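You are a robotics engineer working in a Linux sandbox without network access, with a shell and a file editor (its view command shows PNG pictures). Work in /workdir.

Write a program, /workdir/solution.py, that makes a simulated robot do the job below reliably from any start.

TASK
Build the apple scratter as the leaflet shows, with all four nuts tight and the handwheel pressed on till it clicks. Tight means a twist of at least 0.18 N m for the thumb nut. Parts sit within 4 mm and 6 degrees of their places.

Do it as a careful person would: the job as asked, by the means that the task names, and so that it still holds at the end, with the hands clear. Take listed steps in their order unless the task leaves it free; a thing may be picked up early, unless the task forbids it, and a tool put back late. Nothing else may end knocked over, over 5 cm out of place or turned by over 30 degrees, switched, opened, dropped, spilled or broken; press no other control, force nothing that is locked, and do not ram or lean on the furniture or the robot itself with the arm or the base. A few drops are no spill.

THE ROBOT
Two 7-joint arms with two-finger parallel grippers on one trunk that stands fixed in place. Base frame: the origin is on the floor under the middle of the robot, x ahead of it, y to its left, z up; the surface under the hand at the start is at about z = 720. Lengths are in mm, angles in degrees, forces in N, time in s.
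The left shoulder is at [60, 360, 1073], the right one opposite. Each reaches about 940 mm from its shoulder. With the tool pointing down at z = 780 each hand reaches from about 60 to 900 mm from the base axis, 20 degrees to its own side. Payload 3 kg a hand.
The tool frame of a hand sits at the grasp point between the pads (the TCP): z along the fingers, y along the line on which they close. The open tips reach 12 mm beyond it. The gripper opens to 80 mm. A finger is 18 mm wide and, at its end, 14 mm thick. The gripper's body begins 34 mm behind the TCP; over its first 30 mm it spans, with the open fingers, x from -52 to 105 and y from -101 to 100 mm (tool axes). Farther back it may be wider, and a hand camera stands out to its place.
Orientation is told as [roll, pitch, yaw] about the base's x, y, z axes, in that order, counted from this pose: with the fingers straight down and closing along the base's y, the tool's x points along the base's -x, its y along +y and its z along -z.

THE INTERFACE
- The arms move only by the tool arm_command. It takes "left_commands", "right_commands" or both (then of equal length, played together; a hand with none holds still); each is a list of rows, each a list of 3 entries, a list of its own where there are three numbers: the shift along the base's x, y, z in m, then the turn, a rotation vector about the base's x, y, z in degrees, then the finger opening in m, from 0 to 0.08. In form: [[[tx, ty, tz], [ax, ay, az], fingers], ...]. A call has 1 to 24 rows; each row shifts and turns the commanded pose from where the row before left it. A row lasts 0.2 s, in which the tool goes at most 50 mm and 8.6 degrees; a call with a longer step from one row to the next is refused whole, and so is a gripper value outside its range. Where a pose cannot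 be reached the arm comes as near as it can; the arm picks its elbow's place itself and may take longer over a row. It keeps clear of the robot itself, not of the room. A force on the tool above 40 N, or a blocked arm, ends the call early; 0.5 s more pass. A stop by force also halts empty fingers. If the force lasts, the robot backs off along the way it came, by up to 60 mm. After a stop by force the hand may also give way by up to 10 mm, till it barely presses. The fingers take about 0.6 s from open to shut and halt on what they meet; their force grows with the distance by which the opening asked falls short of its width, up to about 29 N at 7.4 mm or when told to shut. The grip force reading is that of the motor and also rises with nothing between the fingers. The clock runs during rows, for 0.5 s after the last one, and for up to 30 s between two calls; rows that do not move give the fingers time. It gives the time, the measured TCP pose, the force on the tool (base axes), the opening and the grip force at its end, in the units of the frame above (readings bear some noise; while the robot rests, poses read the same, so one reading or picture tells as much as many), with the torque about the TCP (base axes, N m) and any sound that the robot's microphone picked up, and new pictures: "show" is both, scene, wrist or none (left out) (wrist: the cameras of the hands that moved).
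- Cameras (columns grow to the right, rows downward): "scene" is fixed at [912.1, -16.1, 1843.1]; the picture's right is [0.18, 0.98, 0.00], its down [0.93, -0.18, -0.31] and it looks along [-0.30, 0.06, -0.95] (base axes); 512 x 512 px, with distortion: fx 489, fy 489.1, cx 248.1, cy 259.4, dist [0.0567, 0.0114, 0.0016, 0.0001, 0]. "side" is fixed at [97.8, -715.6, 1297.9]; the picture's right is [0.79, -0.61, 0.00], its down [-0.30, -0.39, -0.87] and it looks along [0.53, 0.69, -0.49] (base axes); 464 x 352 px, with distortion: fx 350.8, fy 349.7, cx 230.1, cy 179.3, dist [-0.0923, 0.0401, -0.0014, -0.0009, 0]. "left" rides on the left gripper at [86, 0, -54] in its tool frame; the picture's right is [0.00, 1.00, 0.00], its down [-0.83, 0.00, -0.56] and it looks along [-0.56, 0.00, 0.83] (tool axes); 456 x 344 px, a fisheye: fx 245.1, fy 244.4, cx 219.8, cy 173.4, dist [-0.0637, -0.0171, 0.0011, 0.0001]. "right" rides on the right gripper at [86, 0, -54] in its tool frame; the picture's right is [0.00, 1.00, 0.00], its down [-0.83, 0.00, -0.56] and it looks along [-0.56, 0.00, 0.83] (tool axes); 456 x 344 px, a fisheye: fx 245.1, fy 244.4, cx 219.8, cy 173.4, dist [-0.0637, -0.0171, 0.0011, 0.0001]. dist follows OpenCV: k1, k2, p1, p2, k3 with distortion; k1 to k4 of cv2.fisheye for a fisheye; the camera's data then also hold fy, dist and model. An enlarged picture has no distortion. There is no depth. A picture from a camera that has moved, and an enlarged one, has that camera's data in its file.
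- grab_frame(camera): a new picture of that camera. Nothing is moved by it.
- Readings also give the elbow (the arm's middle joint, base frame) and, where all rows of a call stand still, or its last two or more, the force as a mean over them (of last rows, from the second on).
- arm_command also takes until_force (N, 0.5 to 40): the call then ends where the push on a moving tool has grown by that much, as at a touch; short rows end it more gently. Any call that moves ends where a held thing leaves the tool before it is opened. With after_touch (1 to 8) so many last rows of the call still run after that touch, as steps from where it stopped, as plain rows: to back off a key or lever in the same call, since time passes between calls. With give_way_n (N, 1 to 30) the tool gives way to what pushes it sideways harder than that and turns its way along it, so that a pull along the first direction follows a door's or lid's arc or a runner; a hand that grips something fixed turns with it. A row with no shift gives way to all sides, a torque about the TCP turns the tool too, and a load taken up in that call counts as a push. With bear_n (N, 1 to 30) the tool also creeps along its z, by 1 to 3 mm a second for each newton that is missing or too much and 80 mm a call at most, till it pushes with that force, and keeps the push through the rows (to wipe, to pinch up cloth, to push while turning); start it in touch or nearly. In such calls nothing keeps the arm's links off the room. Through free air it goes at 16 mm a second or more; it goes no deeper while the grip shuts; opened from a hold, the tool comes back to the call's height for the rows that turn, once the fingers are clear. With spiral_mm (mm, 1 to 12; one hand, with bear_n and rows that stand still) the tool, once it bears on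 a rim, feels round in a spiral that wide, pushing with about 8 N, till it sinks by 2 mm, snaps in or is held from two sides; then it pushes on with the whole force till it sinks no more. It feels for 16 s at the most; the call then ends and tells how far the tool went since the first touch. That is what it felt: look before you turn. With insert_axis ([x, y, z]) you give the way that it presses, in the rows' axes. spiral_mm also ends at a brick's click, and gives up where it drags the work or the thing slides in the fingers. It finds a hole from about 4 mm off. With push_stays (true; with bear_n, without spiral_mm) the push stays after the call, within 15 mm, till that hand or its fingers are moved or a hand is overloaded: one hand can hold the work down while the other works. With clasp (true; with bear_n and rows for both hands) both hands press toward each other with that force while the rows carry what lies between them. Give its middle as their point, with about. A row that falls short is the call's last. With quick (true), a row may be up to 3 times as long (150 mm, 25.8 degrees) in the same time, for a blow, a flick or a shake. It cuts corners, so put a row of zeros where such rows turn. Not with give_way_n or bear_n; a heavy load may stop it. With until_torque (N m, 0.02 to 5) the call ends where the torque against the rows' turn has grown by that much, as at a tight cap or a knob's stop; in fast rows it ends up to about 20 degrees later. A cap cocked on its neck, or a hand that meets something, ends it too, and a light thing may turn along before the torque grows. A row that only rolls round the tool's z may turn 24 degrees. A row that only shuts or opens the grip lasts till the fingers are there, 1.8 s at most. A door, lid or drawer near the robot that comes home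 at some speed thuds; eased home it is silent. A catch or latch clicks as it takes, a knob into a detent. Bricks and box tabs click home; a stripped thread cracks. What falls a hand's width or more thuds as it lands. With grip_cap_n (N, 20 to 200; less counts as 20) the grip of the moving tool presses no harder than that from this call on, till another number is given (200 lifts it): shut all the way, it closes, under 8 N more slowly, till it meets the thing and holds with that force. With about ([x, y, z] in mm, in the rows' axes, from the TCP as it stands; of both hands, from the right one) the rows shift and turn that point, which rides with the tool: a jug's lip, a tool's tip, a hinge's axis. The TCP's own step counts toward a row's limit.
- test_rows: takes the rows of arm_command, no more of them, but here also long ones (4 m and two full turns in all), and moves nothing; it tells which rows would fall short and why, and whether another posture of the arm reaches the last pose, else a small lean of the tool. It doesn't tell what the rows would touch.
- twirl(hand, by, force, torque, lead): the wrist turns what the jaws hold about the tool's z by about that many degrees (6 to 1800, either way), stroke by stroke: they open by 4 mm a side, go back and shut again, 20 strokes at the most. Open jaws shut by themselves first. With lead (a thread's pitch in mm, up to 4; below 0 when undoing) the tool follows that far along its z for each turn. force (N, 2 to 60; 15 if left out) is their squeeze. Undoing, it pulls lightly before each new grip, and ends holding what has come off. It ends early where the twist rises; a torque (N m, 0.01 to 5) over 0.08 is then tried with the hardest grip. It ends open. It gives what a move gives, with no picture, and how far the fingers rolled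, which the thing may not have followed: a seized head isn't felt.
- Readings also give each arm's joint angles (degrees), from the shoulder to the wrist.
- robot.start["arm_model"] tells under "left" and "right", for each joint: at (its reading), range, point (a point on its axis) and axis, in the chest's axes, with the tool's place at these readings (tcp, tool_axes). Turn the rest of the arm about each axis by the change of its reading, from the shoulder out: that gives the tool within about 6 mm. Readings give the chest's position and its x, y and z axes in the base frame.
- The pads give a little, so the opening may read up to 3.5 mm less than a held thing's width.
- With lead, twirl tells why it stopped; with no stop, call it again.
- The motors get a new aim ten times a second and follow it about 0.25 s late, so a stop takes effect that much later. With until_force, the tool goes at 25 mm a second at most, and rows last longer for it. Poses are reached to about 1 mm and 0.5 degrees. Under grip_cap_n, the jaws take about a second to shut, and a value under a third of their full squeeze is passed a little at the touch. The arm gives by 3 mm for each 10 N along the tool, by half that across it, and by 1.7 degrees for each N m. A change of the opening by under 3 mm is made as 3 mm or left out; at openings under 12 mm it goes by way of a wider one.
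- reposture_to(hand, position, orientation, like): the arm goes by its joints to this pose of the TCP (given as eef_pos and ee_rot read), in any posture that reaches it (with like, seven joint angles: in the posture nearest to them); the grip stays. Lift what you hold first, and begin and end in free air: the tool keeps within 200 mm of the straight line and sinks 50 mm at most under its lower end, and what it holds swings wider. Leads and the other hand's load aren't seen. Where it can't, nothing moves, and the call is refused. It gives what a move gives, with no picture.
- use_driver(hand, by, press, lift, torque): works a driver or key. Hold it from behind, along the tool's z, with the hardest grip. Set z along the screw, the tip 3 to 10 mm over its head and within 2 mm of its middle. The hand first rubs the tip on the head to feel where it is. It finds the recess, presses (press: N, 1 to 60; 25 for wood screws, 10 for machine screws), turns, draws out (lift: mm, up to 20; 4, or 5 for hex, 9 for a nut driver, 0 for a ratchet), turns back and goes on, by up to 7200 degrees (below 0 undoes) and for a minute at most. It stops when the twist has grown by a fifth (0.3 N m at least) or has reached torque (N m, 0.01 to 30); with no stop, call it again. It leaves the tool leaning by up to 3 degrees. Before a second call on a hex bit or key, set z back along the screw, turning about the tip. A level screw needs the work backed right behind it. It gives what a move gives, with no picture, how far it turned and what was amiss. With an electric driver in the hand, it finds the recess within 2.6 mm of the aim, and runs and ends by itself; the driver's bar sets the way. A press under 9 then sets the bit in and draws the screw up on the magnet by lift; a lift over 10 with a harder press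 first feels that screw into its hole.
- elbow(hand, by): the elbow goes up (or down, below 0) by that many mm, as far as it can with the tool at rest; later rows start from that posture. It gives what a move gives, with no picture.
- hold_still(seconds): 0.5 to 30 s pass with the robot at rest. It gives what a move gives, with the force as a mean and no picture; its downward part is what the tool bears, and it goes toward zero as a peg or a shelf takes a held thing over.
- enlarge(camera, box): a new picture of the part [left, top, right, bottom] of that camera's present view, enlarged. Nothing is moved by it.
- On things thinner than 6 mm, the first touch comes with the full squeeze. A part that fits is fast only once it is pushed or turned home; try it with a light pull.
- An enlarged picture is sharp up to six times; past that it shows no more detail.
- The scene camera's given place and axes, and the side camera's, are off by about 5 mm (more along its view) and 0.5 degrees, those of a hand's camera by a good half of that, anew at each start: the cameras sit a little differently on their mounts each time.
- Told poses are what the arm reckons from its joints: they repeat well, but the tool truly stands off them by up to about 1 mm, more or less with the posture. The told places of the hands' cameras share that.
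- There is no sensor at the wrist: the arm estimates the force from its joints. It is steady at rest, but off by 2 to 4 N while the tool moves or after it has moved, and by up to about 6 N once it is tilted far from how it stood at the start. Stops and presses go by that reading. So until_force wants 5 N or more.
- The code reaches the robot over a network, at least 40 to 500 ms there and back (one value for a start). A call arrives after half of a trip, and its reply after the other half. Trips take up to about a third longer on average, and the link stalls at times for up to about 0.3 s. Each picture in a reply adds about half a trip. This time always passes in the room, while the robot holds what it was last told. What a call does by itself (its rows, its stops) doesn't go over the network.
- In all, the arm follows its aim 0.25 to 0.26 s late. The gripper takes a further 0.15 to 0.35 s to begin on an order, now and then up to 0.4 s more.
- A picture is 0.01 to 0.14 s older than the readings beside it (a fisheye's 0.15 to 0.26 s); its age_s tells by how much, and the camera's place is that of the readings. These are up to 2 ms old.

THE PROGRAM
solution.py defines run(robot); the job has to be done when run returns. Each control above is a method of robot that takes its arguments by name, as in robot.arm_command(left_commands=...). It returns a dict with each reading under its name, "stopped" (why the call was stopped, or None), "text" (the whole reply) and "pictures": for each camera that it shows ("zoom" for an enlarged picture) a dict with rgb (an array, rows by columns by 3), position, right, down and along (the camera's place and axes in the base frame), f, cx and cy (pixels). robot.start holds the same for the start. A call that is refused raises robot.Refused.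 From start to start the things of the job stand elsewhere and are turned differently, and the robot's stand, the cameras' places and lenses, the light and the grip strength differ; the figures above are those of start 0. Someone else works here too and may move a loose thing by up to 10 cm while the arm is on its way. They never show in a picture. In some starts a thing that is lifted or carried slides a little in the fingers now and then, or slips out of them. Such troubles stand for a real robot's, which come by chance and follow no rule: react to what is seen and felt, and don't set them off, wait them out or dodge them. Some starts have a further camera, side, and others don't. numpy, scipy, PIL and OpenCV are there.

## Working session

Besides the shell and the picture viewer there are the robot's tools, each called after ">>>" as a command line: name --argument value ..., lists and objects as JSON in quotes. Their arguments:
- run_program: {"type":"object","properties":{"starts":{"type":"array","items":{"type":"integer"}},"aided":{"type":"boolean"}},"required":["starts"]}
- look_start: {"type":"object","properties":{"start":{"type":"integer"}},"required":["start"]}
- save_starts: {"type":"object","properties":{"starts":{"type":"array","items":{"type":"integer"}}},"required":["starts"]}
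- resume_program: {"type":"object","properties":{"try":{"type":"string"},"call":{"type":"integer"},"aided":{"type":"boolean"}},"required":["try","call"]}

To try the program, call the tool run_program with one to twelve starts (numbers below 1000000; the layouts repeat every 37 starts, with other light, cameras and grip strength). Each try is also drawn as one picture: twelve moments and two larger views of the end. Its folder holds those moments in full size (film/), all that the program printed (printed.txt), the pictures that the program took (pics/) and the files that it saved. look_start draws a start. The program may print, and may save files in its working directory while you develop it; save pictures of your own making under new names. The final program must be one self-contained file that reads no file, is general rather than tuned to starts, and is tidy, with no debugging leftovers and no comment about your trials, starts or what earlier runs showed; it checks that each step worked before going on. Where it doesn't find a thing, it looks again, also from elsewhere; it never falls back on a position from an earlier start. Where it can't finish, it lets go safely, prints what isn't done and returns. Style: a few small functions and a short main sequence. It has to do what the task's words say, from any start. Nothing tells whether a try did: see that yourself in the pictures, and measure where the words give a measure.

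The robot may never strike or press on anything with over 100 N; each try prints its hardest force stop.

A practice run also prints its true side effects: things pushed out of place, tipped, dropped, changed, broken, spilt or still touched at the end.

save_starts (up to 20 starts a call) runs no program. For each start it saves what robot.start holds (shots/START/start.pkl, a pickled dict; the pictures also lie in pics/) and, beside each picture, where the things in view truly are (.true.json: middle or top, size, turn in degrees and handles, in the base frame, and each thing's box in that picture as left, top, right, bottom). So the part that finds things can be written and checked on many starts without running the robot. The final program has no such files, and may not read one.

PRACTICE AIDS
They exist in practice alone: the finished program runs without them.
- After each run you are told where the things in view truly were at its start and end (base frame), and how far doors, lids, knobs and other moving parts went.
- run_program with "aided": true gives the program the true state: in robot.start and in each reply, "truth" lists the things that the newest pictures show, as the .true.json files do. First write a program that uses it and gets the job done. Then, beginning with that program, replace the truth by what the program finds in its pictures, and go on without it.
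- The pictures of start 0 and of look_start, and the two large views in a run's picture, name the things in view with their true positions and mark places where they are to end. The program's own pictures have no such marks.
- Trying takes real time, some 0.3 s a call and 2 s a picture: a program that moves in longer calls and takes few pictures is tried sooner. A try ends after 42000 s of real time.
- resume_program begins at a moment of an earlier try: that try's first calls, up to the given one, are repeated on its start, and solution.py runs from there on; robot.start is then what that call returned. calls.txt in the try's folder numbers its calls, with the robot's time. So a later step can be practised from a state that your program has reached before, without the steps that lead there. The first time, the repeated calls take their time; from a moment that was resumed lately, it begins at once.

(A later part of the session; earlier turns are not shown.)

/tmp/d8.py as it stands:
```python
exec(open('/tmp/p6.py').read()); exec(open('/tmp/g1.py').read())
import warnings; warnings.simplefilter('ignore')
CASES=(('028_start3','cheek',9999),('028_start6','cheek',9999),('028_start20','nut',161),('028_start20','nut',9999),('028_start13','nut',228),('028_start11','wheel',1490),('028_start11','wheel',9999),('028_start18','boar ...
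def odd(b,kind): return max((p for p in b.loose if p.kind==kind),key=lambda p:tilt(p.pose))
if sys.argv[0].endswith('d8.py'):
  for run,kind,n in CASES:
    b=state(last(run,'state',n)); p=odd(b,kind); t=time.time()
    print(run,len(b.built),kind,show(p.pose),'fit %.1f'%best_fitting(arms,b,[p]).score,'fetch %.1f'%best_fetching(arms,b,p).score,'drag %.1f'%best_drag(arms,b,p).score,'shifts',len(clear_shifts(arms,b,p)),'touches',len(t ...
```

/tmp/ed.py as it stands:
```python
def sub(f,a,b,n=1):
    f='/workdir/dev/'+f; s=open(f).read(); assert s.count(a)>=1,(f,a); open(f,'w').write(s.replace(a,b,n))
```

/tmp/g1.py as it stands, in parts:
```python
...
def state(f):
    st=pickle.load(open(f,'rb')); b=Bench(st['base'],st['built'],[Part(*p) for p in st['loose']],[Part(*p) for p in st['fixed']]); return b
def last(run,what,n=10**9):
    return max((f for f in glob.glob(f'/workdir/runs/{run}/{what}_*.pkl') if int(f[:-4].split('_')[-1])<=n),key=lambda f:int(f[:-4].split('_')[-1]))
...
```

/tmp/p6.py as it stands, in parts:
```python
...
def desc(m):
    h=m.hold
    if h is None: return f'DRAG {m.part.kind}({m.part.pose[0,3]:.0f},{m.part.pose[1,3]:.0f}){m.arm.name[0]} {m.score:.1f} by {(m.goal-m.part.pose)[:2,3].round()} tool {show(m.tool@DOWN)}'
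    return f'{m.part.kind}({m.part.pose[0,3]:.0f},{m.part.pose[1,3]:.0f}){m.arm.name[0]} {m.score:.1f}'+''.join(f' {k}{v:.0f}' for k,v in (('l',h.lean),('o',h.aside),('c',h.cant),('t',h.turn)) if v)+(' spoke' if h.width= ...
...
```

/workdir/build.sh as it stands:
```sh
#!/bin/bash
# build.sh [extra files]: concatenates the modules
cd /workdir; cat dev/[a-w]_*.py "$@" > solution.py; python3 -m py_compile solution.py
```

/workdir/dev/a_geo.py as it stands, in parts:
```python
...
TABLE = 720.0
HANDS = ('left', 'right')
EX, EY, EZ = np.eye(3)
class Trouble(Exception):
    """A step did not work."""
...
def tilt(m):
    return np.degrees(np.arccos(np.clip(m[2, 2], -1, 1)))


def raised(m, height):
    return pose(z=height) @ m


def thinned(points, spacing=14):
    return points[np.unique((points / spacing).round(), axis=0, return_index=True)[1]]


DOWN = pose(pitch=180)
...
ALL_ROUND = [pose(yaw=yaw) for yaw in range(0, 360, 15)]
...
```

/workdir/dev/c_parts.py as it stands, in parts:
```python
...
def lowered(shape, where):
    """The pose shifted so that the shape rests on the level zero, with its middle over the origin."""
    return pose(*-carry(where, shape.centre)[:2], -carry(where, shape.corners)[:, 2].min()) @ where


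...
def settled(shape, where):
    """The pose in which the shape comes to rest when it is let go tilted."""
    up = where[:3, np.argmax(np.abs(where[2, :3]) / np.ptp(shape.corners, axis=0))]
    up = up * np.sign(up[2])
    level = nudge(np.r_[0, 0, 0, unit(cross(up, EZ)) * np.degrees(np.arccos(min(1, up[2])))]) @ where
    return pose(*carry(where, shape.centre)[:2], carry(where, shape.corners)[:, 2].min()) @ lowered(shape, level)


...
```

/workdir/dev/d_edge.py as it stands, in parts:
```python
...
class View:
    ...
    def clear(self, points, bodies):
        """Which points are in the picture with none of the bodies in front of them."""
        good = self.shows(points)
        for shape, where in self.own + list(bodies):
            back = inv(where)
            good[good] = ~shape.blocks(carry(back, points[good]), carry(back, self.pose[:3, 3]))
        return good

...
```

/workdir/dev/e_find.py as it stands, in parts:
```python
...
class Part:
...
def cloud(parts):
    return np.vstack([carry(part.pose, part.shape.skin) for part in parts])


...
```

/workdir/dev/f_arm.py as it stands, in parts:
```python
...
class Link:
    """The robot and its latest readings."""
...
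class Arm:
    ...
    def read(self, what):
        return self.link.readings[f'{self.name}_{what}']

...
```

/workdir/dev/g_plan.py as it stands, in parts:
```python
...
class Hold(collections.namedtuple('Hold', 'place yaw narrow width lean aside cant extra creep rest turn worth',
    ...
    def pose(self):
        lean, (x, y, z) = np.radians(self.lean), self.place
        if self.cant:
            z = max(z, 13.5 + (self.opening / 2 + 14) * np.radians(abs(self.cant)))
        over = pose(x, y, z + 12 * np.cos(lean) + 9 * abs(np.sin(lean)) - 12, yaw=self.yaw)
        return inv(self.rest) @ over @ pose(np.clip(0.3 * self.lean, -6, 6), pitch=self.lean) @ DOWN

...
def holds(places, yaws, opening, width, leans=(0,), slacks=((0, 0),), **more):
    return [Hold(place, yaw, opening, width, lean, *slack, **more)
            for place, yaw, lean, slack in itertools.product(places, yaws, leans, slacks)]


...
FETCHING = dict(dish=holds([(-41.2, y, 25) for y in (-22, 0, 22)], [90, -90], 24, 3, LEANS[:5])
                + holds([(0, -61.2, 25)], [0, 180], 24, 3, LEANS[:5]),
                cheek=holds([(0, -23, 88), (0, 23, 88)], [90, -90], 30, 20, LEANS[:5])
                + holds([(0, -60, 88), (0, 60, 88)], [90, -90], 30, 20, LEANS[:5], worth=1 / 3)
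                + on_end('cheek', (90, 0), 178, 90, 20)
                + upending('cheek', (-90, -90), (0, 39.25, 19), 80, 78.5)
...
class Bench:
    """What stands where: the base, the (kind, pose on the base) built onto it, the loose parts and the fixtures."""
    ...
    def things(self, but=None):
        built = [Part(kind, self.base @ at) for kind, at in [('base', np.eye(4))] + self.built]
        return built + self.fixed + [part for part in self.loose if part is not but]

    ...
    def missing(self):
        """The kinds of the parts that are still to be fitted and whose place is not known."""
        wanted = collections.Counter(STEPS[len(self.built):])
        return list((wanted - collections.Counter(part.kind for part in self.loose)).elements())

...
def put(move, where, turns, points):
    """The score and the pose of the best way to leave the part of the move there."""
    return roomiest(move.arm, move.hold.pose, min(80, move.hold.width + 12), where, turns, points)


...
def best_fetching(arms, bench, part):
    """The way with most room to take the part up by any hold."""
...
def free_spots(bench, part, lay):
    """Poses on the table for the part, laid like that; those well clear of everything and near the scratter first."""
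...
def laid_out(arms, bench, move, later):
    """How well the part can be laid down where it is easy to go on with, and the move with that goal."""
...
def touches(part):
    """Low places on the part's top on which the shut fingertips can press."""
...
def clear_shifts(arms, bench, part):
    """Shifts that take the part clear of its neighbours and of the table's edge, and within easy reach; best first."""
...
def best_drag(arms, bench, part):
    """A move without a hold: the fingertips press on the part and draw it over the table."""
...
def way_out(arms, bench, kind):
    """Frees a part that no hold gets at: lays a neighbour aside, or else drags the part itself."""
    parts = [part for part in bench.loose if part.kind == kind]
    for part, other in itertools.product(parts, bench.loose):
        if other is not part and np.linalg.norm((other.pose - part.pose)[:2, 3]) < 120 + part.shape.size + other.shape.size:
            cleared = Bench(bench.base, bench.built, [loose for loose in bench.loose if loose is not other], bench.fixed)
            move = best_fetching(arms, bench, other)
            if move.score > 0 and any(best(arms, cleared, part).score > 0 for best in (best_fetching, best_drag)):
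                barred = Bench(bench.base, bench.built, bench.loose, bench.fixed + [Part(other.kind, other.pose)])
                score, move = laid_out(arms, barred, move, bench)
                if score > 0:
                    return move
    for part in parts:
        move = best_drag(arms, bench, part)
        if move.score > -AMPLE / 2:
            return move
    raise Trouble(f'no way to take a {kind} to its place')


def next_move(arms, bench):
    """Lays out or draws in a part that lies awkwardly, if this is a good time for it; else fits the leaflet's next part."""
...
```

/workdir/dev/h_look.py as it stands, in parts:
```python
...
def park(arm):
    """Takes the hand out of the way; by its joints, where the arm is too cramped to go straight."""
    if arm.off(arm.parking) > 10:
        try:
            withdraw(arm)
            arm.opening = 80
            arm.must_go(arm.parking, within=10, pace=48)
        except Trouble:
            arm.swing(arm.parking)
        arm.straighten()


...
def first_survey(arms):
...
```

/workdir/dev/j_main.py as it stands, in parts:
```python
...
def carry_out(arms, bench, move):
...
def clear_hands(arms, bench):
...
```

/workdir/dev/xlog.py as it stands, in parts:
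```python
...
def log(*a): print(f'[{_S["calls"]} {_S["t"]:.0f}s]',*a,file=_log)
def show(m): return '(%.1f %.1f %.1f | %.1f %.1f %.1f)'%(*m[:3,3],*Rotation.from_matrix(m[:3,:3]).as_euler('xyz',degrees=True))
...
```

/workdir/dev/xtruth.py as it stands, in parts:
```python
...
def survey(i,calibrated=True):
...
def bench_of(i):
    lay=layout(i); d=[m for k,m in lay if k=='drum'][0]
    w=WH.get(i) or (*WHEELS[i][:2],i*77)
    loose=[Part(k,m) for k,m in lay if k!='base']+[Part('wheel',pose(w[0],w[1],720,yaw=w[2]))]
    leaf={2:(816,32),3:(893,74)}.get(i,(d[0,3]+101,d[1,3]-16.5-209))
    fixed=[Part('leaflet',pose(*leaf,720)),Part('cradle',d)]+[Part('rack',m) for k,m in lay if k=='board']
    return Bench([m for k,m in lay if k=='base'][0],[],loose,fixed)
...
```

View /tmp/v.png

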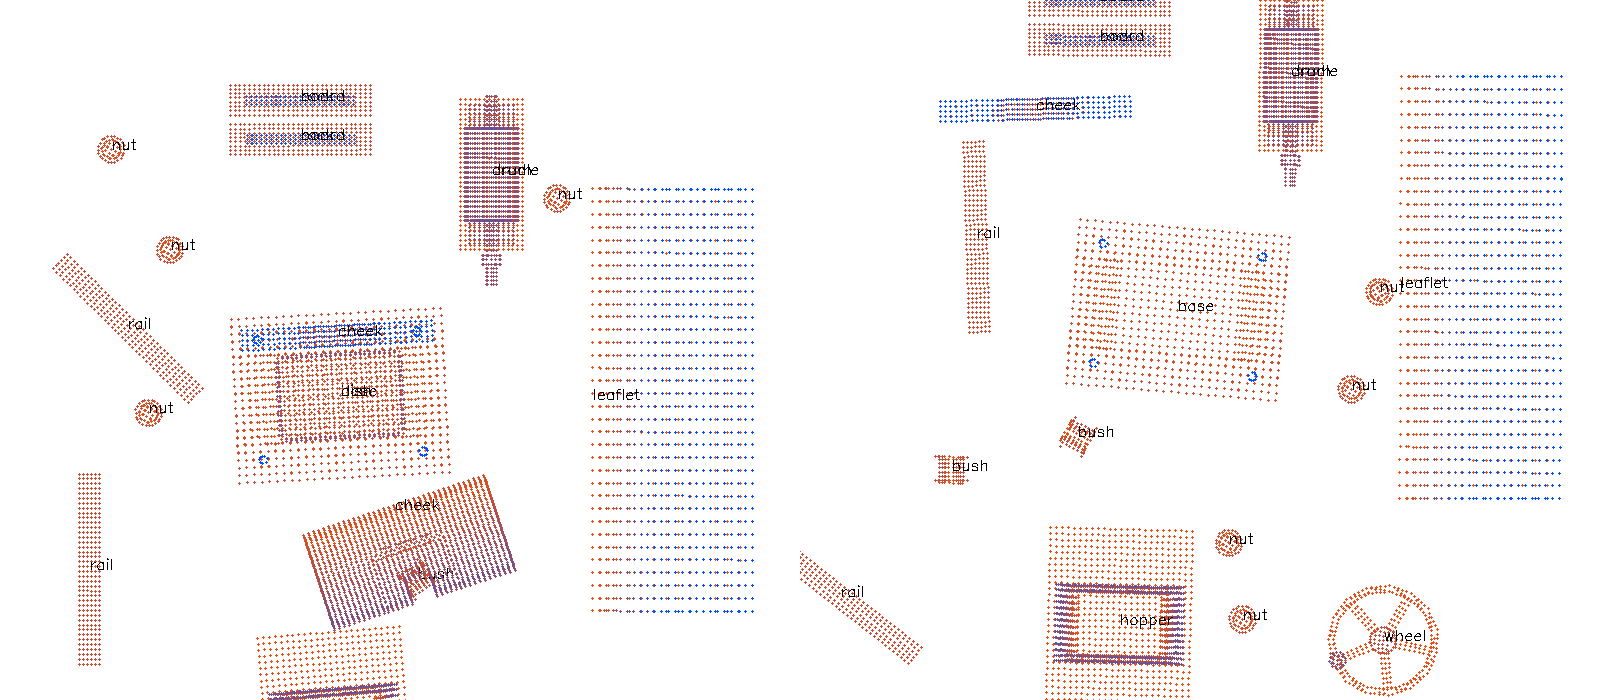

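```bash
cd /workdir; cat > /tmp/t1.py <<'E'
exec(open('/tmp/d8.py').read())
b=state(last('028_start6','state')); part=odd(b,'cheek'); bench=b
points, footprint = cloud(bench.things(but=part)), thinned(cloud([part]), 6)[:, :2]
tree, tall = cKDTree(points[:, :2]), cKDTree(points[points[:, 2] > TABLE + 45, :2])
def plight(shift):
    x, y = footprint.mean(0) + shift[:2]
    reach = min(np.linalg.norm((x, y) - arm.shoulder[:2]) for arm in arms)
    crowding = 45 - tree.query(footprint + shift[:2])[0].min(), (130 - tall.query((x, y))[0]) / 2
    return np.clip([*crowding, reach - 710, 390 - x, abs(y) - 500], 0, None).sum()
def scraping(shift):
    return sum((8 - tree.query(footprint + share * shift[:2])[0]).clip(0).mean() for share in np.linspace(0, 1, 9))
shifts = [length * turn[:3, 0] for length in (45, 75, 110, 155, 200) for turn in ALL_ROUND]
print(plight(0*EZ),scraping(0*EZ))
for s in sorted(shifts,key=lambda s:plight(s)+5*scraping(s))[:12]: print(s.round(),round(plight(s),1),round(scraping(s),1))
E
python3 /tmp/t1.py
```

```text
61.10522770305256 3.7053383672847158
[-200.    0.    0.] 57.3 1.8
[ 72. -19.   0.] 45.3 4.5
[-75.   0.   0.] 53.9 3.1
[-43. -12.   0.] 48.7 4.2
[-45.   0.   0.] 53.2 3.4
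[-193.  -52.    0.] 56.9 3.0
[75.  0.  0.] 53.1 3.8
[-110.    0.    0.] 61.6 2.6
[-72. -19.   0.] 51.2 4.6
[-155.    0.    0.] 64.7 2.0
[-150.  -40.    0.] 58.0 3.5
[-43.  12.   0.] 58.6 3.4
```

```bash
cd /workdir; python3 - <<'E'
exec(open('/tmp/ed.py').read())
sub('g_plan.py',"""        crowding = 45 - tree.query(footprint + shift[:2])[0].min(), (130 - tall.query((x, y))[0]) / 2
        return np.clip([*crowding,""","""        gap = tree.query(footprint + shift[:2])[0].min()
        crowding = 45 - gap, 20 * (gap < 4), (130 - tall.query((x, y))[0]) / 2
        return np.clip([*crowding,""")
sub('g_plan.py',"""    raise Trouble(f'no way to take a {kind} to its place')""","""    for arm in arms:
        arm.failed.clear()
    bench.loose = [part for part in bench.loose if part not in parts]
    raise Trouble(f'no way to take a {kind} to its place')""")
sub('g_plan.py','''"""Frees a part that no hold gets at: lays a neighbour aside, or else drags the part itself."""''','''"""Frees a part that no hold gets at: lays a neighbour aside, or drags the part itself; else it is sought afresh."""''')
E
grep -n -A12 "^class Part" dev/*.py | cut -c1-150
cat > dev/xflip.py <<'E'


def run(robot):
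    link=Link(robot); arms=[Arm(link,n) for n in HANDS]; bench=first_survey(arms); flips=0; was=False
    for k in range(12):
        try:
            if bench.missing(): survey(arms,bench,k)
            w=[p for p in bench.loose if p.kind=='wheel']
            if not w: continue
            w=w[0]; log('WHEEL',show(w.pose)); print('WHEEL',show(w.pose))
            if tilt(w.pose)<10:
                flips+=was; was=False
                if flips==1: break
                keep=FETCHING['wheel']; FETCHING['wheel']=holds([(0,0,25)],range(0,360,20),40,26,[-22],turn=112)
                move=best_fetching(arms,bench,w); FETCHING['wheel']=keep
                if move.score<1:
                    move=laid_out(arms,bench,best_fetching(arms,bench,w),bench)[1]
                else:
                    h=move.hold; pts=cloud(bench.things(but=w)); lay=lowered(w.shape,pose(pitch=112)@pose(yaw=-h.yaw))
                    move=move._replace(goal=next(g for s,g in (put(move,spot,[np.eye(4)],pts) for spot in free_spots(bench,w,lay)) if s>4))
            else:
                was=True; move=best_fetching(arms,bench,w)
                move=laid_out(arms,bench,move,bench)[1] if move.score>0 else best_drag(arms,bench,w)
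            carry_out(arms,bench,move)
        except (Trouble,robot.Refused) as e: print('Trouble:',e)
        except Exception: print(traceback.format_exc()); break
        clear_hands(arms,bench)
E
./build.sh dev/xlog.py dev/xflip.py; cat > /tmp/t1.py <<'E'
exec(open('/tmp/d8.py').read())
for run in ('028_start6',):
  b=state(last(run,'state')); print(run)
  for k in range(4):
    try: m=next_move(arms,b)
    except Trouble as e: print('  ',e); break
    print('  ',desc(m),show(m.goal),m.seat is not None)
    if m.seat is not None: break
    m.part.pose=settled(m.part.shape,m.goal); m.part.pose[2,3]+=TABLE-cloud([m.part])[:,2].min()
E
python3 /tmp/t1.py
```

```text
dev/e_find.py:37:class Part:
dev/e_find.py-38-    def __init__(self, kind, where):
dev/e_find.py-39-        self.kind, self.pose, self.shape = kind, where, SHAPES[kind]
dev/e_find.py-40-
dev/e_find.py-41-    @property
dev/e_find.py-42-    def body(self):
dev/e_find.py-43-        return self.shape, self.pose
dev/e_find.py-44-
dev/e_find.py-45-
dev/e_find.py-46-def cloud(parts):
dev/e_find.py-47-    return np.vstack([carry(part.pose, part.shape.skin) for part in parts])
dev/e_find.py-48-
dev/e_find.py-49-
028_start6
   no way to take a cheek to its place
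```

```bash
cd /workdir; cat > /tmp/t1.py <<'E'
exec(open('/tmp/d8.py').read())
b=state(last('028_start6','state')); p=odd(b,'cheek')
print([s.round() for s in clear_shifts(arms,b,p)],touches(p).round()); m=best_drag(arms,b,p); print(m.arm and desc(m))
points, footprint = cloud(b.things(but=p)), thinned(cloud([p]), 6)[:, :2]
tree=cKDTree(points[:,:2])
for s in ((-200,0),(-155,0),(-110,0),(-193,-52)): print(s,tree.query(footprint+s)[0].min())
E
python3 /tmp/t1.py
```

```text
[] [[ 575. -208.  752.]
 [ 581. -199.  749.]
 [ 587. -208.  752.]
 [ 587. -196.  749.]
 [ 623. -169.  743.]
 [ 650. -175.  749.]
 [ 659. -169.  746.]
 [ 662. -172.  749.]
 [ 668. -169.  749.]
 [ 701. -172.  755.]
 [ 704. -157.  749.]
 [ 731. -130.  740.]
 [ 737. -157.  752.]]
None
(-200, 0) 0.9953994045544241
(-155, 0) 0.91998705746153
(-110, 0) 0.8964965157526176
(-193, -52) 0.39750439300810514
```

```bash
cd /workdir; cat > /tmp/t1.py <<'E'
exec(open('/tmp/d8.py').read())
b=state(last('028_start6','state')); p=odd(b,'cheek')
for other in b.loose:
  if other is not p and np.linalg.norm((other.pose - p.pose)[:2, 3]) < 120 + p.shape.size + other.shape.size:
    c=Bench(b.base,b.built,[q for q in b.loose if q is not other],b.fixed); m=best_fetching(arms,b,other); d=best_drag(arms,c,p)
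    print(other.kind,other.pose[:2,3].round(),round(m.score,1),[s[:2].round() for s in clear_shifts(arms,c,p)][:3],d.score)
    if m.score>0 and d.score>0:
        barred = Bench(b.base, b.built, b.loose, b.fixed + [Part(other.kind, other.pose)]); s,m=laid_out(arms,barred,m,b); print('   ',s, len(list(free_spots(barred,other,np.eye(4)))))
print(p.shape.size)
E
python3 /tmp/t1.py
```

```text
hopper [ 586. -377.] 7.4 [array([-134.,  -78.]), array([-150.,  -40.]), array([ -52., -193.])] 5.077816751050243
    -inf 52
rail [ 340. -219.] 9.5 [] -inf
bush [ 668. -229.] -10.4 [array([-45.,   0.]), array([43., 12.]), array([72., 19.])] 5.797075987375782
rail [378.  22.] 8.6 [] -inf
107.81929326423912
```

>>> run_program --starts '[0,1,2,3,4,5]' --aided true

```text
start 0: the program ran to its end; ended at 102 s after 56 calls; force stops 0; side effects: none; picture: runs/031_start0/film.png
truly, at the start (base frame, mm): scratter base middle [624.0, 48.0, 801.0], turned -102.0 degrees; pulp dish middle [713.0, 444.0, 735.0], turned 170.0 degrees; oak cheek middle [566.0, 181.0, 770.0], turned -93.0 degrees; top rail middle [585.0, -92.0, 731.0], turned -94.0 degrees; bronze bush middle [439.0, 39.0, 733.0], turned -150.0 degrees; oak cheek middle [571.0, 238.0, 770.0], turned 90.0 degrees; top rail middle [508.0, -144.0, 731.0], turned -90.0 degrees; bronze bush middle [317.0, -88.0, 733.0], turned -82.0 degrees; breast board middle [550.0, 350.0, 768.0], turned 0.0 degrees; breast board middle [550.0, 310.0, 768.0], turned 0.0 degrees; studded drum middle [741.0, 259.0, 758.0], turned 180.0 degrees; green hopper middle [526.0, -296.0, 751.0], turned 30.0 degrees; thumb nut middle [640.0, -143.0, 731.0], turned 31.0 degrees; thumb nut middle [786.0, -3.0, 731.0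], turned -24.0 degrees; thumb nut middle [790.0, -60.0, 731.0], turned -126.0 degrees; thumb nut middle [786.0, 98.0, 731.0], turned -17.0 degrees
truly, at the end (base frame, mm): scratter base middle [624.0, 48.0, 801.0], turned -102.0 degrees; pulp dish middle [713.0, 444.0, 735.0], turned 170.0 degrees; oak cheek middle [566.0, 181.0, 770.0], turned -93.0 degrees; top rail middle [585.0, -92.0, 731.0], turned -94.0 degrees; bronze bush middle [439.0, 39.0, 733.0], turned -150.0 degrees; oak cheek middle [571.0, 238.0, 770.0], turned 90.0 degrees; top rail middle [508.0, -144.0, 731.0], turned -90.0 degrees; bronze bush middle [317.0, -88.0, 733.0], turned -82.0 degrees; breast board middle [550.0, 350.0, 768.0], turned 0.0 degrees; breast board middle [550.0, 310.0, 768.0], turned 0.0 degrees; studded drum middle [741.0, 259.0, 758.0], turned 180.0 degrees; green hopper middle [526.0, -296.0, 751.0], turned 30.0 degrees; thumb nut middle [640.0, -143.0, 731.0], turned 31.0 degrees; thumb nut middle [786.0, -3.0, 731.0], turned -24.0 degrees; thumb nut middle [790.0, -60.0, 731.0], turned -126.0 degrees; thumb nut middle [786.0, 98.0, 731.0], turned -17.0 degrees
WHEEL (810.7 -306.4 720.4 | 0.0 0.0 -126.2)
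Traceback (most recent call last):
  File "solution.py", line 2165, in run
    move=move._replace(goal=next(g for s,g in (put(move,spot,[np.eye(4)],pts) for spot in free_spots(bench,w,lay)) if s>4))
                            ~~~~^^^^^^^^^^^^^^^^^^^^^^^^^^^^^^^^^^^^^^^^^^^^^^^^^^^^^^^^^^^^^^^^^^^^^^^^^^^^^^^^^^^^^^^^^^
StopIteration

start 1: the program ran to its end; ended at 90 s after 56 calls; force stops 0; side effects: none; picture: runs/031_start1/film.png
truly, at the start (base frame, mm): scratter base middle [550.0, 1.0, 801.0], turned -78.0 degrees; pulp dish middle [655.0, 433.0, 735.0], turned -121.0 degrees; oak cheek middle [555.0, 154.0, 770.0], turned -93.0 degrees; top rail middle [546.0, -150.0, 731.0], turned -90.0 degrees; bronze bush middle [355.0, -71.0, 733.0], turned -122.0 degrees; oak cheek middle [575.0, 206.0, 770.0], turned 92.0 degrees; top rail middle [628.0, -227.0, 731.0], turned -94.0 degrees; bronze bush middle [486.0, -286.0, 733.0], turned -120.0 degrees; breast board middle [550.0, 300.0, 768.0], turned 0.0 degrees; breast board middle [550.0, 260.0, 768.0], turned 0.0 degrees; studded drum middle [741.0, 209.0, 758.0], turned 180.0 degrees; green hopper middle [525.0, -425.0, 751.0], turned 89.0 degrees; thumb nut middle [721.0, -57.0, 731.0], turned -161.0 degrees; thumb nut middle [849.0, 239.0, 731.0], turned -64.0 degrees; thumb nut middle [589.0, -292.0, 731.0], turned -79.0 degrees; thumb nut middle [794.0, -46.0, 731.0], turned -93.0 degrees
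truly, at the end (base frame, mm): scratter base middle [550.0, 1.0, 801.0], turned -78.0 degrees; pulp dish middle [655.0, 433.0, 735.0], turned -121.0 degrees; oak cheek middle [555.0, 154.0, 770.0], turned -93.0 degrees; top rail middle [546.0, -150.0, 731.0], turned -90.0 degrees; bronze bush middle [355.0, -71.0, 733.0], turned -122.0 degrees; oak cheek middle [575.0, 206.0, 770.0], turned 92.0 degrees; top rail middle [628.0, -227.0, 731.0], turned -94.0 degrees; bronze bush middle [486.0, -286.0, 733.0], turned -120.0 degrees; breast board middle [550.0, 300.0, 768.0], turned 0.0 degrees; breast board middle [550.0, 260.0, 768.0], turned 0.0 degrees; studded drum middle [741.0, 209.0, 758.0], turned 180.0 degrees; green hopper middle [525.0, -425.0, 751.0], turned 89.0 degrees; thumb nut middle [721.0, -57.0, 731.0], turned -161.0 degrees; thumb nut middle [849.0, 239.0, 731.0], turned -64.0 degrees; thumb nut middle [589.0, -292.0, 731.0], turned -79.0 degrees; thumb nut middle [794.0, -46.0, 731.0], turned -93.0 degrees
WHEEL (813.5 -365.3 719.7 | -0.0 0.0 121.6)
Traceback (most recent call last):
  File "solution.py", line 2165, in run
    move=move._replace(goal=next(g for s,g in (put(move,spot,[np.eye(4)],pts) for spot in free_spots(bench,w,lay)) if s>4))
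                            ~~~~^^^^^^^^^^^^^^^^^^^^^^^^^^^^^^^^^^^^^^^^^^^^^^^^^^^^^^^^^^^^^^^^^^^^^^^^^^^^^^^^^^^^^^^^^^
StopIteration

start 2: the program ran to its end; ended at 94 s after 54 calls; force stops 0; side effects: none; picture: runs/031_start2/film.png
truly, at the start (base frame, mm): scratter base middle [517.0, 21.0, 801.0], turned -95.0 degrees; pulp dish middle [468.0, 455.0, 735.0], turned -83.0 degrees; oak cheek middle [559.0, 154.0, 770.0], turned -90.0 degrees; top rail middle [568.0, -203.0, 731.0], turned -64.0 degrees; bronze bush middle [492.0, -286.0, 733.0], turned -104.0 degrees; oak cheek middle [575.0, 200.0, 770.0], turned 88.0 degrees; top rail middle [370.0, -251.0, 731.0], turned 165.0 degrees; bronze bush middle [523.0, -108.0, 733.0], turned -20.0 degrees; breast board middle [550.0, 300.0, 768.0], turned 0.0 degrees; breast board middle [550.0, 260.0, 768.0], turned 0.0 degrees; studded drum middle [741.0, 209.0, 758.0], turned 180.0 degrees; green hopper middle [613.0, -434.0, 751.0], turned -12.0 degrees; thumb nut middle [718.0, -159.0, 731.0], turned 180.0 degrees; thumb nut middle [659.0, 289.0, 731.0], turned 56.0 degrees; thumb nut middle [736.0, 13.0, 731.0], turned -16.0 degrees; thumb nut middle [754.0, -71.0, 731.0], turned 29.0 degrees
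truly, at the end (base frame, mm): scratter base middle [517.0, 21.0, 801.0], turned -95.0 degrees; pulp dish middle [468.0, 455.0, 735.0], turned -83.0 degrees; oak cheek middle [559.0, 154.0, 770.0], turned -90.0 degrees; top rail middle [568.0, -203.0, 731.0], turned -64.0 degrees; bronze bush middle [492.0, -286.0, 733.0], turned -104.0 degrees; oak cheek middle [575.0, 200.0, 770.0], turned 88.0 degrees; top rail middle [370.0, -251.0, 731.0], turned 165.0 degrees; bronze bush middle [523.0, -108.0, 733.0], turned -20.0 degrees; breast board middle [550.0, 300.0, 768.0], turned 0.0 degrees; breast board middle [550.0, 260.0, 768.0], turned 0.0 degrees; studded drum middle [741.0, 209.0, 758.0], turned 180.0 degrees; green hopper middle [613.0, -434.0, 751.0], turned -12.0 degrees; thumb nut middle [718.0, -159.0, 731.0], turned 180.0 degrees; thumb nut middle [659.0, 289.0, 731.0], turned 56.0 degrees; thumb nut middle [736.0, 13.0, 731.0], turned -16.0 degrees; thumb nut middle [754.0, -71.0, 731.0], turned 29.0 degrees
WHEEL (829.6 -284.9 719.6 | 0.0 -0.0 -8.7)
Traceback (most recent call last):
  File "solution.py", line 2165, in run
    move=move._replace(goal=next(g for s,g in (put(move,spot,[np.eye(4)],pts) for spot in free_spots(bench,w,lay)) if s>4))
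                            ~~~~^^^^^^^^^^^^^^^^^^^^^^^^^^^^^^^^^^^^^^^^^^^^^^^^^^^^^^^^^^^^^^^^^^^^^^^^^^^^^^^^^^^^^^^^^^
StopIteration

start 3: the program ran to its end; ended at 87 s after 54 calls; force stops 0; side effects: none; picture: runs/031_start3/film.png
truly, at the start (base frame, mm): scratter base middle [621.0, 11.0, 801.0], turned -92.0 degrees; pulp dish middle [541.0, 424.0, 735.0], turned -109.0 degrees; oak cheek middle [611.0, 141.0, 770.0], turned -90.0 degrees; top rail middle [711.0, -124.0, 731.0], turned -96.0 degrees; bronze bush middle [427.0, -306.0, 733.0], turned -82.0 degrees; oak cheek middle [611.0, 201.0, 770.0], turned 86.0 degrees; top rail middle [601.0, -179.0, 731.0], turned -88.0 degrees; bronze bush middle [445.0, 29.0, 733.0], turned 105.0 degrees; breast board middle [600.0, 300.0, 768.0], turned 0.0 degrees; breast board middle [600.0, 260.0, 768.0], turned 0.0 degrees; studded drum middle [791.0, 209.0, 758.0], turned 180.0 degrees; green hopper middle [611.0, -373.0, 751.0], turned -83.0 degrees; thumb nut middle [847.0, -44.0, 731.0], turned -20.0 degrees; thumb nut middle [829.0, 31.0, 731.0], turned -49.0 degrees; thumb nut middle [793.0, -70.0, 731.0], turned -105.0 degrees; thumb nut middle [607.0, -251.0, 731.0], turned 137.0 degrees
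truly, at the end (base frame, mm): scratter base middle [621.0, 11.0, 801.0], turned -92.0 degrees; pulp dish middle [541.0, 424.0, 735.0], turned -109.0 degrees; oak cheek middle [611.0, 141.0, 770.0], turned -90.0 degrees; top rail middle [711.0, -124.0, 731.0], turned -96.0 degrees; bronze bush middle [427.0, -306.0, 733.0], turned -82.0 degrees; oak cheek middle [611.0, 201.0, 770.0], turned 86.0 degrees; top rail middle [601.0, -179.0, 731.0], turned -88.0 degrees; bronze bush middle [445.0, 29.0, 733.0], turned 105.0 degrees; breast board middle [600.0, 300.0, 768.0], turned 0.0 degrees; breast board middle [600.0, 260.0, 768.0], turned 0.0 degrees; studded drum middle [791.0, 209.0, 758.0], turned 180.0 degrees; green hopper middle [611.0, -373.0, 751.0], turned -83.0 degrees; thumb nut middle [847.0, -44.0, 731.0], turned -20.0 degrees; thumb nut middle [829.0, 31.0, 731.0], turned -49.0 degrees; thumb nut middle [793.0, -70.0, 731.0], turned -105.0 degrees; thumb nut middle [607.0, -251.0, 731.0], turned 137.0 degrees
WHEEL (885.2 -255.0 720.4 | -0.0 0.0 125.1)
Traceback (most recent call last):
  File "solution.py", line 2165, in run
    move=move._replace(goal=next(g for s,g in (put(move,spot,[np.eye(4)],pts) for spot in free_spots(bench,w,lay)) if s>4))
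                            ~~~~^^^^^^^^^^^^^^^^^^^^^^^^^^^^^^^^^^^^^^^^^^^^^^^^^^^^^^^^^^^^^^^^^^^^^^^^^^^^^^^^^^^^^^^^^^
StopIteration

start 4: the program ran to its end; ended at 102 s after 55 calls; force stops 0; side effects: none; picture: runs/031_start4/film.png
truly, at the start (base frame, mm): scratter base middle [632.0, 49.0, 801.0], turned -92.0 degrees; pulp dish middle [502.0, 472.0, 735.0], turned 122.0 degrees; oak cheek middle [538.0, 188.0, 770.0], turned -93.0 degrees; top rail middle [624.0, -121.0, 731.0], turned -60.0 degrees; bronze bush middle [784.0, -352.0, 733.0], turned 145.0 degrees; oak cheek middle [573.0, 251.0, 770.0], turned 81.0 degrees; top rail middle [376.0, 60.0, 731.0], turned -48.0 degrees; bronze bush middle [482.0, -308.0, 733.0], turned 69.0 degrees; breast board middle [600.0, 350.0, 768.0], turned 0.0 degrees; breast board middle [600.0, 310.0, 768.0], turned 0.0 degrees; studded drum middle [791.0, 259.0, 758.0], turned 180.0 degrees; green hopper middle [654.0, -301.0, 751.0], turned -2.0 degrees; thumb nut middle [833.0, -97.0, 731.0], turned -113.0 degrees; thumb nut middle [707.0, 259.0, 731.0], turned 69.0 degrees; thumb nut middle [826.0, -9.0, 731.0], turned -155.0 degrees; thumb nut middle [792.0, 66.0, 731.0], turned 15.0 degrees
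truly, at the end (base frame, mm): scratter base middle [632.0, 49.0, 801.0], turned -92.0 degrees; pulp dish middle [502.0, 472.0, 735.0], turned 122.0 degrees; oak cheek middle [538.0, 188.0, 770.0], turned -93.0 degrees; top rail middle [624.0, -121.0, 731.0], turned -60.0 degrees; bronze bush middle [784.0, -352.0, 733.0], turned 145.0 degrees; oak cheek middle [573.0, 251.0, 770.0], turned 81.0 degrees; top rail middle [376.0, 60.0, 731.0], turned -48.0 degrees; bronze bush middle [482.0, -308.0, 733.0], turned 69.0 degrees; breast board middle [600.0, 350.0, 768.0], turned 0.0 degrees; breast board middle [600.0, 310.0, 768.0], turned 0.0 degrees; studded drum middle [791.0, 259.0, 758.0], turned 180.0 degrees; green hopper middle [654.0, -301.0, 751.0], turned -2.0 degrees; thumb nut middle [833.0, -97.0, 731.0], turned -113.0 degrees; thumb nut middle [707.0, 259.0, 731.0], turned 69.0 degrees; thumb nut middle [826.0, -9.0, 731.0], turned -155.0 degrees; thumb nut middle [792.0, 66.0, 731.0], turned 15.0 degrees
WHEEL (825.5 -215.8 720.4 | -0.0 0.0 109.6)
Traceback (most recent call last):
  File "solution.py", line 2165, in run
    move=move._replace(goal=next(g for s,g in (put(move,spot,[np.eye(4)],pts) for spot in free_spots(bench,w,lay)) if s>4))
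                            ~~~~^^^^^^^^^^^^^^^^^^^^^^^^^^^^^^^^^^^^^^^^^^^^^^^^^^^^^^^^^^^^^^^^^^^^^^^^^^^^^^^^^^^^^^^^^^
StopIteration

start 5: the program ran to its end; ended at 88 s after 56 calls; force stops 0; side effects: none; picture: runs/031_start5/film.png
truly, at the start (base frame, mm): scratter base middle [616.0, 113.0, 801.0], turned -99.0 degrees; pulp dish middle [587.0, 561.0, 735.0], turned 24.0 degrees; oak cheek middle [632.0, 247.0, 770.0], turned -83.0 degrees; top rail middle [415.0, -243.0, 731.0], turned 53.0 degrees; bronze bush middle [454.0, 55.0, 733.0], turned 47.0 degrees; oak cheek middle [618.0, 306.0, 770.0], turned 85.0 degrees; top rail middle [576.0, -106.0, 731.0], turned -79.0 degrees; bronze bush middle [787.0, 7.0, 733.0], turned 14.0 degrees; breast board middle [600.0, 400.0, 768.0], turned 0.0 degrees; breast board middle [600.0, 360.0, 768.0], turned 0.0 degrees; studded drum middle [791.0, 309.0, 758.0], turned 180.0 degrees; green hopper middle [624.0, -274.0, 751.0], turned -7.0 degrees; thumb nut middle [760.0, -65.0, 731.0], turned -65.0 degrees; thumb nut middle [848.0, 174.0, 731.0], turned -126.0 degrees; thumb nut middle [617.0, -42.0, 731.0], turned 49.0 degrees; thumb nut middle [865.0, -53.0, 731.0], turned 63.0 degrees
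truly, at the end (base frame, mm): scratter base middle [616.0, 113.0, 801.0], turned -99.0 degrees; pulp dish middle [587.0, 561.0, 735.0], turned 24.0 degrees; oak cheek middle [632.0, 247.0, 770.0], turned -83.0 degrees; top rail middle [415.0, -243.0, 731.0], turned 53.0 degrees; bronze bush middle [454.0, 55.0, 733.0], turned 47.0 degrees; oak cheek middle [618.0, 306.0, 770.0], turned 85.0 degrees; top rail middle [576.0, -106.0, 731.0], turned -79.0 degrees; bronze bush middle [787.0, 7.0, 733.0], turned 14.0 degrees; breast board middle [600.0, 400.0, 768.0], turned 0.0 degrees; breast board middle [600.0, 360.0, 768.0], turned 0.0 degrees; studded drum middle [791.0, 309.0, 758.0], turned 180.0 degrees; green hopper middle [624.0, -274.0, 751.0], turned -7.0 degrees; thumb nut middle [760.0, -65.0, 731.0], turned -65.0 degrees; thumb nut middle [848.0, 174.0, 731.0], turned -126.0 degrees; thumb nut middle [617.0, -42.0, 731.0], turned 49.0 degrees; thumb nut middle [865.0, -53.0, 731.0], turned 63.0 degrees
WHEEL (848.9 -197.8 719.8 | 0.0 0.0 115.1)
Traceback (most recent call last):
  File "solution.py", line 2165, in run
    move=move._replace(goal=next(g for s,g in (put(move,spot,[np.eye(4)],pts) for spot in free_spots(bench,w,lay)) if s>4))
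                            ~~~~^^^^^^^^^^^^^^^^^^^^^^^^^^^^^^^^^^^^^^^^^^^^^^^^^^^^^^^^^^^^^^^^^^^^^^^^^^^^^^^^^^^^^^^^^^
StopIteration
```

```bash
cd /workdir; python3 - <<'E'
s=open('dev/xflip.py').read()
s=s.replace("lay=lowered(w.shape,pose(pitch=112)@pose(yaw=-h.yaw))","lay=raised(lowered(w.shape,pose(pitch=112)@pose(yaw=-h.yaw)),26)").replace("if s>4","if s>2")
open('dev/xflip.py','w').write(s)
E
cat > /tmp/t1.py <<'E'
exec(open('/tmp/d8.py').read())
for i in range(4):
    bench=bench_of(i); w=[p for p in bench.loose if p.kind=='wheel'][0]
    FETCHING['wheel']=holds([(0,0,25)],range(0,360,20),40,26,[-22],turn=112)
    move=best_fetching(arms,bench,w); h=move.hold; pts=cloud(bench.things(but=w)); lay=raised(lowered(w.shape,pose(pitch=112)@pose(yaw=-h.yaw)),26)
    g=next(g for s,g in (put(move,spot,[np.eye(4)],pts) for spot in free_spots(bench,w,lay)) if s>2)
    print(desc(move),show(g),show(g@h.pose@DOWN))
E
python3 /tmp/t1.py; ./build.sh dev/xlog.py dev/xflip.py
```

```text
wheel(811,-305)r 9.8 l-22 t112 (736.3 -462.2 801.4 | 122.15 -45.26 -69.06) (716.7 -481.8 796.6 | 135.00 90.00 0.00)
wheel(814,-366)r 9.2 l-22 t112 (336.8 -241.1 807.6 | 122.15 45.26 114.06) (364.6 -241.1 802.9 | 0.00 90.00 0.00)
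wheel(830,-285)r 8.3 l-22 t112 (395.5 -497.8 801.0 | -112.31 9.27 41.22) (375.9 -478.2 796.3 | -135.00 90.00 0.00)
wheel(885,-255)r 7.7 l-22 t112 (377.8 -135.5 801.0 | 112.31 9.27 -131.22) (358.2 -115.9 796.3 | -135.00 90.00 0.00)
```

>>> run_program --starts '[0,1,2,3]' --aided true

```text
start 0: the program ran to its end; ended at 1717 s after 735 calls; force stops 0; side effects: none; picture: runs/032_start0/film.png
truly, at the start (base frame, mm): scratter base middle [624.0, 48.0, 801.0], turned -102.0 degrees; pulp dish middle [713.0, 444.0, 735.0], turned 170.0 degrees; oak cheek middle [566.0, 181.0, 770.0], turned -93.0 degrees; top rail middle [585.0, -92.0, 731.0], turned -94.0 degrees; bronze bush middle [439.0, 39.0, 733.0], turned -150.0 degrees; oak cheek middle [571.0, 238.0, 770.0], turned 90.0 degrees; top rail middle [508.0, -144.0, 731.0], turned -90.0 degrees; bronze bush middle [317.0, -88.0, 733.0], turned -82.0 degrees; breast board middle [550.0, 350.0, 768.0], turned 0.0 degrees; breast board middle [550.0, 310.0, 768.0], turned 0.0 degrees; studded drum middle [741.0, 259.0, 758.0], turned 180.0 degrees; green hopper middle [526.0, -296.0, 751.0], turned 30.0 degrees; thumb nut middle [640.0, -143.0, 731.0], turned 31.0 degrees; thumb nut middle [786.0, -3.0, 731.0], turned -24.0 degrees; thumb nut middle [790.0, -60.0, 731.0], turned -126.0 degrees; thumb nut middle [786.0, 98.0, 731.0], turned -17.0 degrees
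truly, at the end (base frame, mm): scratter base middle [624.0, 48.0, 801.0], turned -102.0 degrees; pulp dish middle [713.0, 444.0, 735.0], turned 170.0 degrees; oak cheek middle [566.0, 181.0, 770.0], turned -93.0 degrees; top rail middle [585.0, -92.0, 731.0], turned -94.0 degrees; bronze bush middle [439.0, 39.0, 733.0], turned -150.0 degrees; oak cheek middle [571.0, 238.0, 770.0], turned 90.0 degrees; top rail middle [508.0, -144.0, 731.0], turned -90.0 degrees; bronze bush middle [317.0, -88.0, 733.0], turned -82.0 degrees; breast board middle [550.0, 350.0, 768.0], turned 0.0 degrees; breast board middle [550.0, 310.0, 768.0], turned 0.0 degrees; studded drum middle [741.0, 259.0, 758.0], turned 180.0 degrees; green hopper middle [526.0, -295.0, 751.0], turned 30.0 degrees; thumb nut middle [640.0, -143.0, 731.0], turned 31.0 degrees; thumb nut middle [786.0, -3.0, 731.0], turned -24.0 degrees; thumb nut middle [790.0, -60.0, 731.0], turned -126.0 degrees; thumb nut middle [786.0, 98.0, 731.0], turned -17.0 degrees
WHEEL (810.9 -306.3 720.4 | 0.0 0.0 -126.3)
Trouble: the wheel is not where it was
WHEEL (726.0 -271.8 722.3 | 0.0 0.0 -128.4)
Trouble: the wheel is not where it was
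WHEEL (495.7 -505.8 754.8 | 174.9 -21.6 -82.3)
Trouble: the right hand was stopped: stopped in row 7 (right hand): the held thing left the tool; the commanded pose is now the measured one
WHEEL (427.4 -452.2 755.0 | -174.8 -21.6 -173.1)
Trouble: the right hand falls short
WHEEL (538.1 -422.3 754.7 | 175.2 -21.5 153.2)
Trouble: the right hand falls short
WHEEL (537.9 -422.6 755.0 | 174.7 -21.7 153.5)
Trouble: the right hand falls short
WHEEL (284.4 -236.9 754.8 | 174.9 -21.8 -160.2)
Trouble: the fingertips do not get at the wheel
WHEEL (282.5 -231.2 754.9 | -174.7 -21.9 -164.1)
Trouble: the fingertips do not get at the wheel
WHEEL (284.0 -236.3 754.7 | 174.9 -21.9 -160.1)
Trouble: the fingertips do not get at the wheel
WHEEL (281.8 -230.1 754.9 | -174.8 -21.9 -163.9)
Trouble: the fingertips do not get at the wheel
WHEEL (283.4 -234.8 754.8 | 174.8 -21.9 -160.1)
Trouble: the fingertips do not get at the wheel
WHEEL (282.3 -232.2 754.7 | 179.3 -21.9 -161.8)
Trouble: the fingertips do not get at the wheel

start 1: the program ran to its end; ended at 1573 s after 836 calls; force stops 0; side effects: sc wheel is still touched; picture: runs/032_start1/film.png
truly, at the start (base frame, mm): scratter base middle [550.0, 1.0, 801.0], turned -78.0 degrees; pulp dish middle [655.0, 433.0, 735.0], turned -121.0 degrees; oak cheek middle [555.0, 154.0, 770.0], turned -93.0 degrees; top rail middle [546.0, -150.0, 731.0], turned -90.0 degrees; bronze bush middle [355.0, -71.0, 733.0], turned -122.0 degrees; oak cheek middle [575.0, 206.0, 770.0], turned 92.0 degrees; top rail middle [628.0, -227.0, 731.0], turned -94.0 degrees; bronze bush middle [486.0, -286.0, 733.0], turned -120.0 degrees; breast board middle [550.0, 300.0, 768.0], turned 0.0 degrees; breast board middle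 [550.0, 260.0, 768.0], turned 0.0 degrees; studded drum middle [741.0, 209.0, 758.0], turned 180.0 degrees; green hopper middle [525.0, -425.0, 751.0], turned 89.0 degrees; thumb nut middle [721.0, -57.0, 731.0], turned -161.0 degrees; thumb nut middle [849.0, 239.0, 731.0], turned -64.0 degrees; thumb nut middle [589.0, -292.0, 731.0], turned -79.0 degrees; thumb nut middle [794.0, -46.0, 731.0], turned -93.0 degrees
truly, at the end (base frame, mm): scratter base middle [550.0, 1.0, 801.0], turned -78.0 degrees; pulp dish middle [655.0, 433.0, 735.0], turned -121.0 degrees; oak cheek middle [555.0, 154.0, 770.0], turned -93.0 degrees; top rail middle [546.0, -150.0, 731.0], turned -90.0 degrees; bronze bush middle [355.0, -71.0, 733.0], turned -122.0 degrees; oak cheek middle [575.0, 206.0, 770.0], turned 92.0 degrees; top rail middle [628.0, -227.0, 731.0], turned -94.0 degrees; bronze bush middle [486.0, -286.0, 733.0], turned -120.0 degrees; breast board middle [550.0, 300.0, 768.0], turned 0.0 degrees; breast board middle [550.0, 260.0, 768.0], turned 0.0 degrees; studded drum middle [741.0, 209.0, 758.0], turned 180.0 degrees; green hopper middle [525.0, -425.0, 751.0], turned 89.0 degrees; thumb nut middle [721.0, -57.0, 731.0], turned -161.0 degrees; thumb nut middle [849.0, 239.0, 731.0], turned -64.0 degrees; thumb nut middle [589.0, -292.0, 731.0], turned -79.0 degrees; thumb nut middle [794.0, -46.0, 731.0], turned -93.0 degrees
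WHEEL (813.5 -365.1 719.7 | -0.0 0.0 121.8)
Trouble: the wheel is not where it was
WHEEL (319.1 -556.9 753.5 | 174.7 -21.5 -72.6)
Trouble: the wheel is not where it was

start 2: the program ran to its end; ended at 1581 s after 789 calls; force stops 0; side effects: sc wheel is still touched; picture: runs/032_start2/film.png
truly, at the start (base frame, mm): scratter base middle [517.0, 21.0, 801.0], turned -95.0 degrees; pulp dish middle [468.0, 455.0, 735.0], turned -83.0 degrees; oak cheek middle [559.0, 154.0, 770.0], turned -90.0 degrees; top rail middle [568.0, -203.0, 731.0], turned -64.0 degrees; bronze bush middle [492.0, -286.0, 733.0], turned -104.0 degrees; oak cheek middle [575.0, 200.0, 770.0], turned 88.0 degrees; top rail middle [370.0, -251.0, 731.0], turned 165.0 degrees; bronze bush middle [523.0, -108.0, 733.0], turned -20.0 degrees; breast board middle [550.0, 300.0, 768.0], turned 0.0 degrees; breast board middle [550.0, 260.0, 768.0], turned 0.0 degrees; studded drum middle [741.0, 209.0, 758.0], turned 180.0 degrees; green hopper middle [613.0, -434.0, 751.0], turned -12.0 degrees; thumb nut middle [718.0, -159.0, 731.0], turned 180.0 degrees; thumb nut middle [659.0, 289.0, 731.0], turned 56.0 degrees; thumb nut middle [736.0, 13.0, 731.0], turned -16.0 degrees; thumb nut middle [754.0, -71.0, 731.0], turned 29.0 degrees
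truly, at the end (base frame, mm): scratter base middle [517.0, 21.0, 801.0], turned -95.0 degrees; pulp dish middle [468.0, 455.0, 735.0], turned -83.0 degrees; oak cheek middle [559.0, 154.0, 770.0], turned -90.0 degrees; top rail middle [568.0, -203.0, 731.0], turned -64.0 degrees; bronze bush middle [492.0, -286.0, 733.0], turned -104.0 degrees; oak cheek middle [575.0, 200.0, 770.0], turned 88.0 degrees; top rail middle [370.0, -251.0, 731.0], turned 165.0 degrees; bronze bush middle [523.0, -108.0, 733.0], turned -20.0 degrees; breast board middle [550.0, 300.0, 768.0], turned 0.0 degrees; breast board middle [550.0, 260.0, 768.0], turned 0.0 degrees; studded drum middle [741.0, 209.0, 758.0], turned 180.0 degrees; green hopper middle [614.0, -432.0, 751.0], turned -11.0 degrees; thumb nut middle [718.0, -159.0, 731.0], turned 180.0 degrees; thumb nut middle [659.0, 289.0, 731.0], turned 56.0 degrees; thumb nut middle [736.0, 13.0, 731.0], turned -16.0 degrees; thumb nut middle [754.0, -71.0, 731.0], turned 29.0 degrees
WHEEL (829.9 -285.1 719.7 | -0.0 -0.0 -8.7)
Trouble: the right hand falls short
WHEEL (442.3 -523.0 753.1 | 179.4 -21.6 160.0)
Trouble: the wheel is not where it was

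start 3: the program ran to its end; ended at 1665 s after 871 calls; force stops 0; side effects: none; picture: runs/032_start3/film.png
truly, at the start (base frame, mm): scratter base middle [621.0, 11.0, 801.0], turned -92.0 degrees; pulp dish middle [541.0, 424.0, 735.0], turned -109.0 degrees; oak cheek middle [611.0, 141.0, 770.0], turned -90.0 degrees; top rail middle [711.0, -124.0, 731.0], turned -96.0 degrees; bronze bush middle [427.0, -306.0, 733.0], turned -82.0 degrees; oak cheek middle [611.0, 201.0, 770.0], turned 86.0 degrees; top rail middle [601.0, -179.0, 731.0], turned -88.0 degrees; bronze bush middle [445.0, 29.0, 733.0], turned 105.0 degrees; breast board middle [600.0, 300.0, 768.0], turned 0.0 degrees; breast board middle [600.0, 260.0, 768.0], turned 0.0 degrees; studded drum middle [791.0, 209.0, 758.0], turned 180.0 degrees; green hopper middle [611.0, -373.0, 751.0], turned -83.0 degrees; thumb nut middle [847.0, -44.0, 731.0], turned -20.0 degrees; thumb nut middle [829.0, 31.0, 731.0], turned -49.0 degrees; thumb nut middle [793.0, -70.0, 731.0], turned -105.0 degrees; thumb nut middle [607.0, -251.0, 731.0], turned 137.0 degrees
truly, at the end (base frame, mm): scratter base middle [621.0, 11.0, 801.0], turned -92.0 degrees; pulp dish middle [541.0, 424.0, 735.0], turned -109.0 degrees; oak cheek middle [611.0, 141.0, 770.0], turned -90.0 degrees; top rail middle [711.0, -124.0, 731.0], turned -96.0 degrees; bronze bush middle [427.0, -306.0, 733.0], turned -82.0 degrees; oak cheek middle [611.0, 201.0, 770.0], turned 86.0 degrees; top rail middle [601.0, -179.0, 731.0], turned -88.0 degrees; bronze bush middle [445.0, 29.0, 733.0], turned 105.0 degrees; breast board middle [600.0, 300.0, 768.0], turned 0.0 degrees; breast board middle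 [600.0, 260.0, 768.0], turned 0.0 degrees; studded drum middle [791.0, 209.0, 758.0], turned 180.0 degrees; green hopper middle [611.0, -373.0, 751.0], turned -83.0 degrees; thumb nut middle [847.0, -44.0, 731.0], turned -20.0 degrees; thumb nut middle [829.0, 31.0, 731.0], turned -49.0 degrees; thumb nut middle [793.0, -70.0, 731.0], turned -105.0 degrees; thumb nut middle [607.0, -251.0, 731.0], turned 137.0 degrees
WHEEL (885.0 -255.1 720.5 | -0.0 0.0 125.2)
Trouble: the wheel is not where it was
WHEEL (334.2 -122.4 721.1 | 0.0 0.0 163.8)
Trouble: the wheel is not where it was
```

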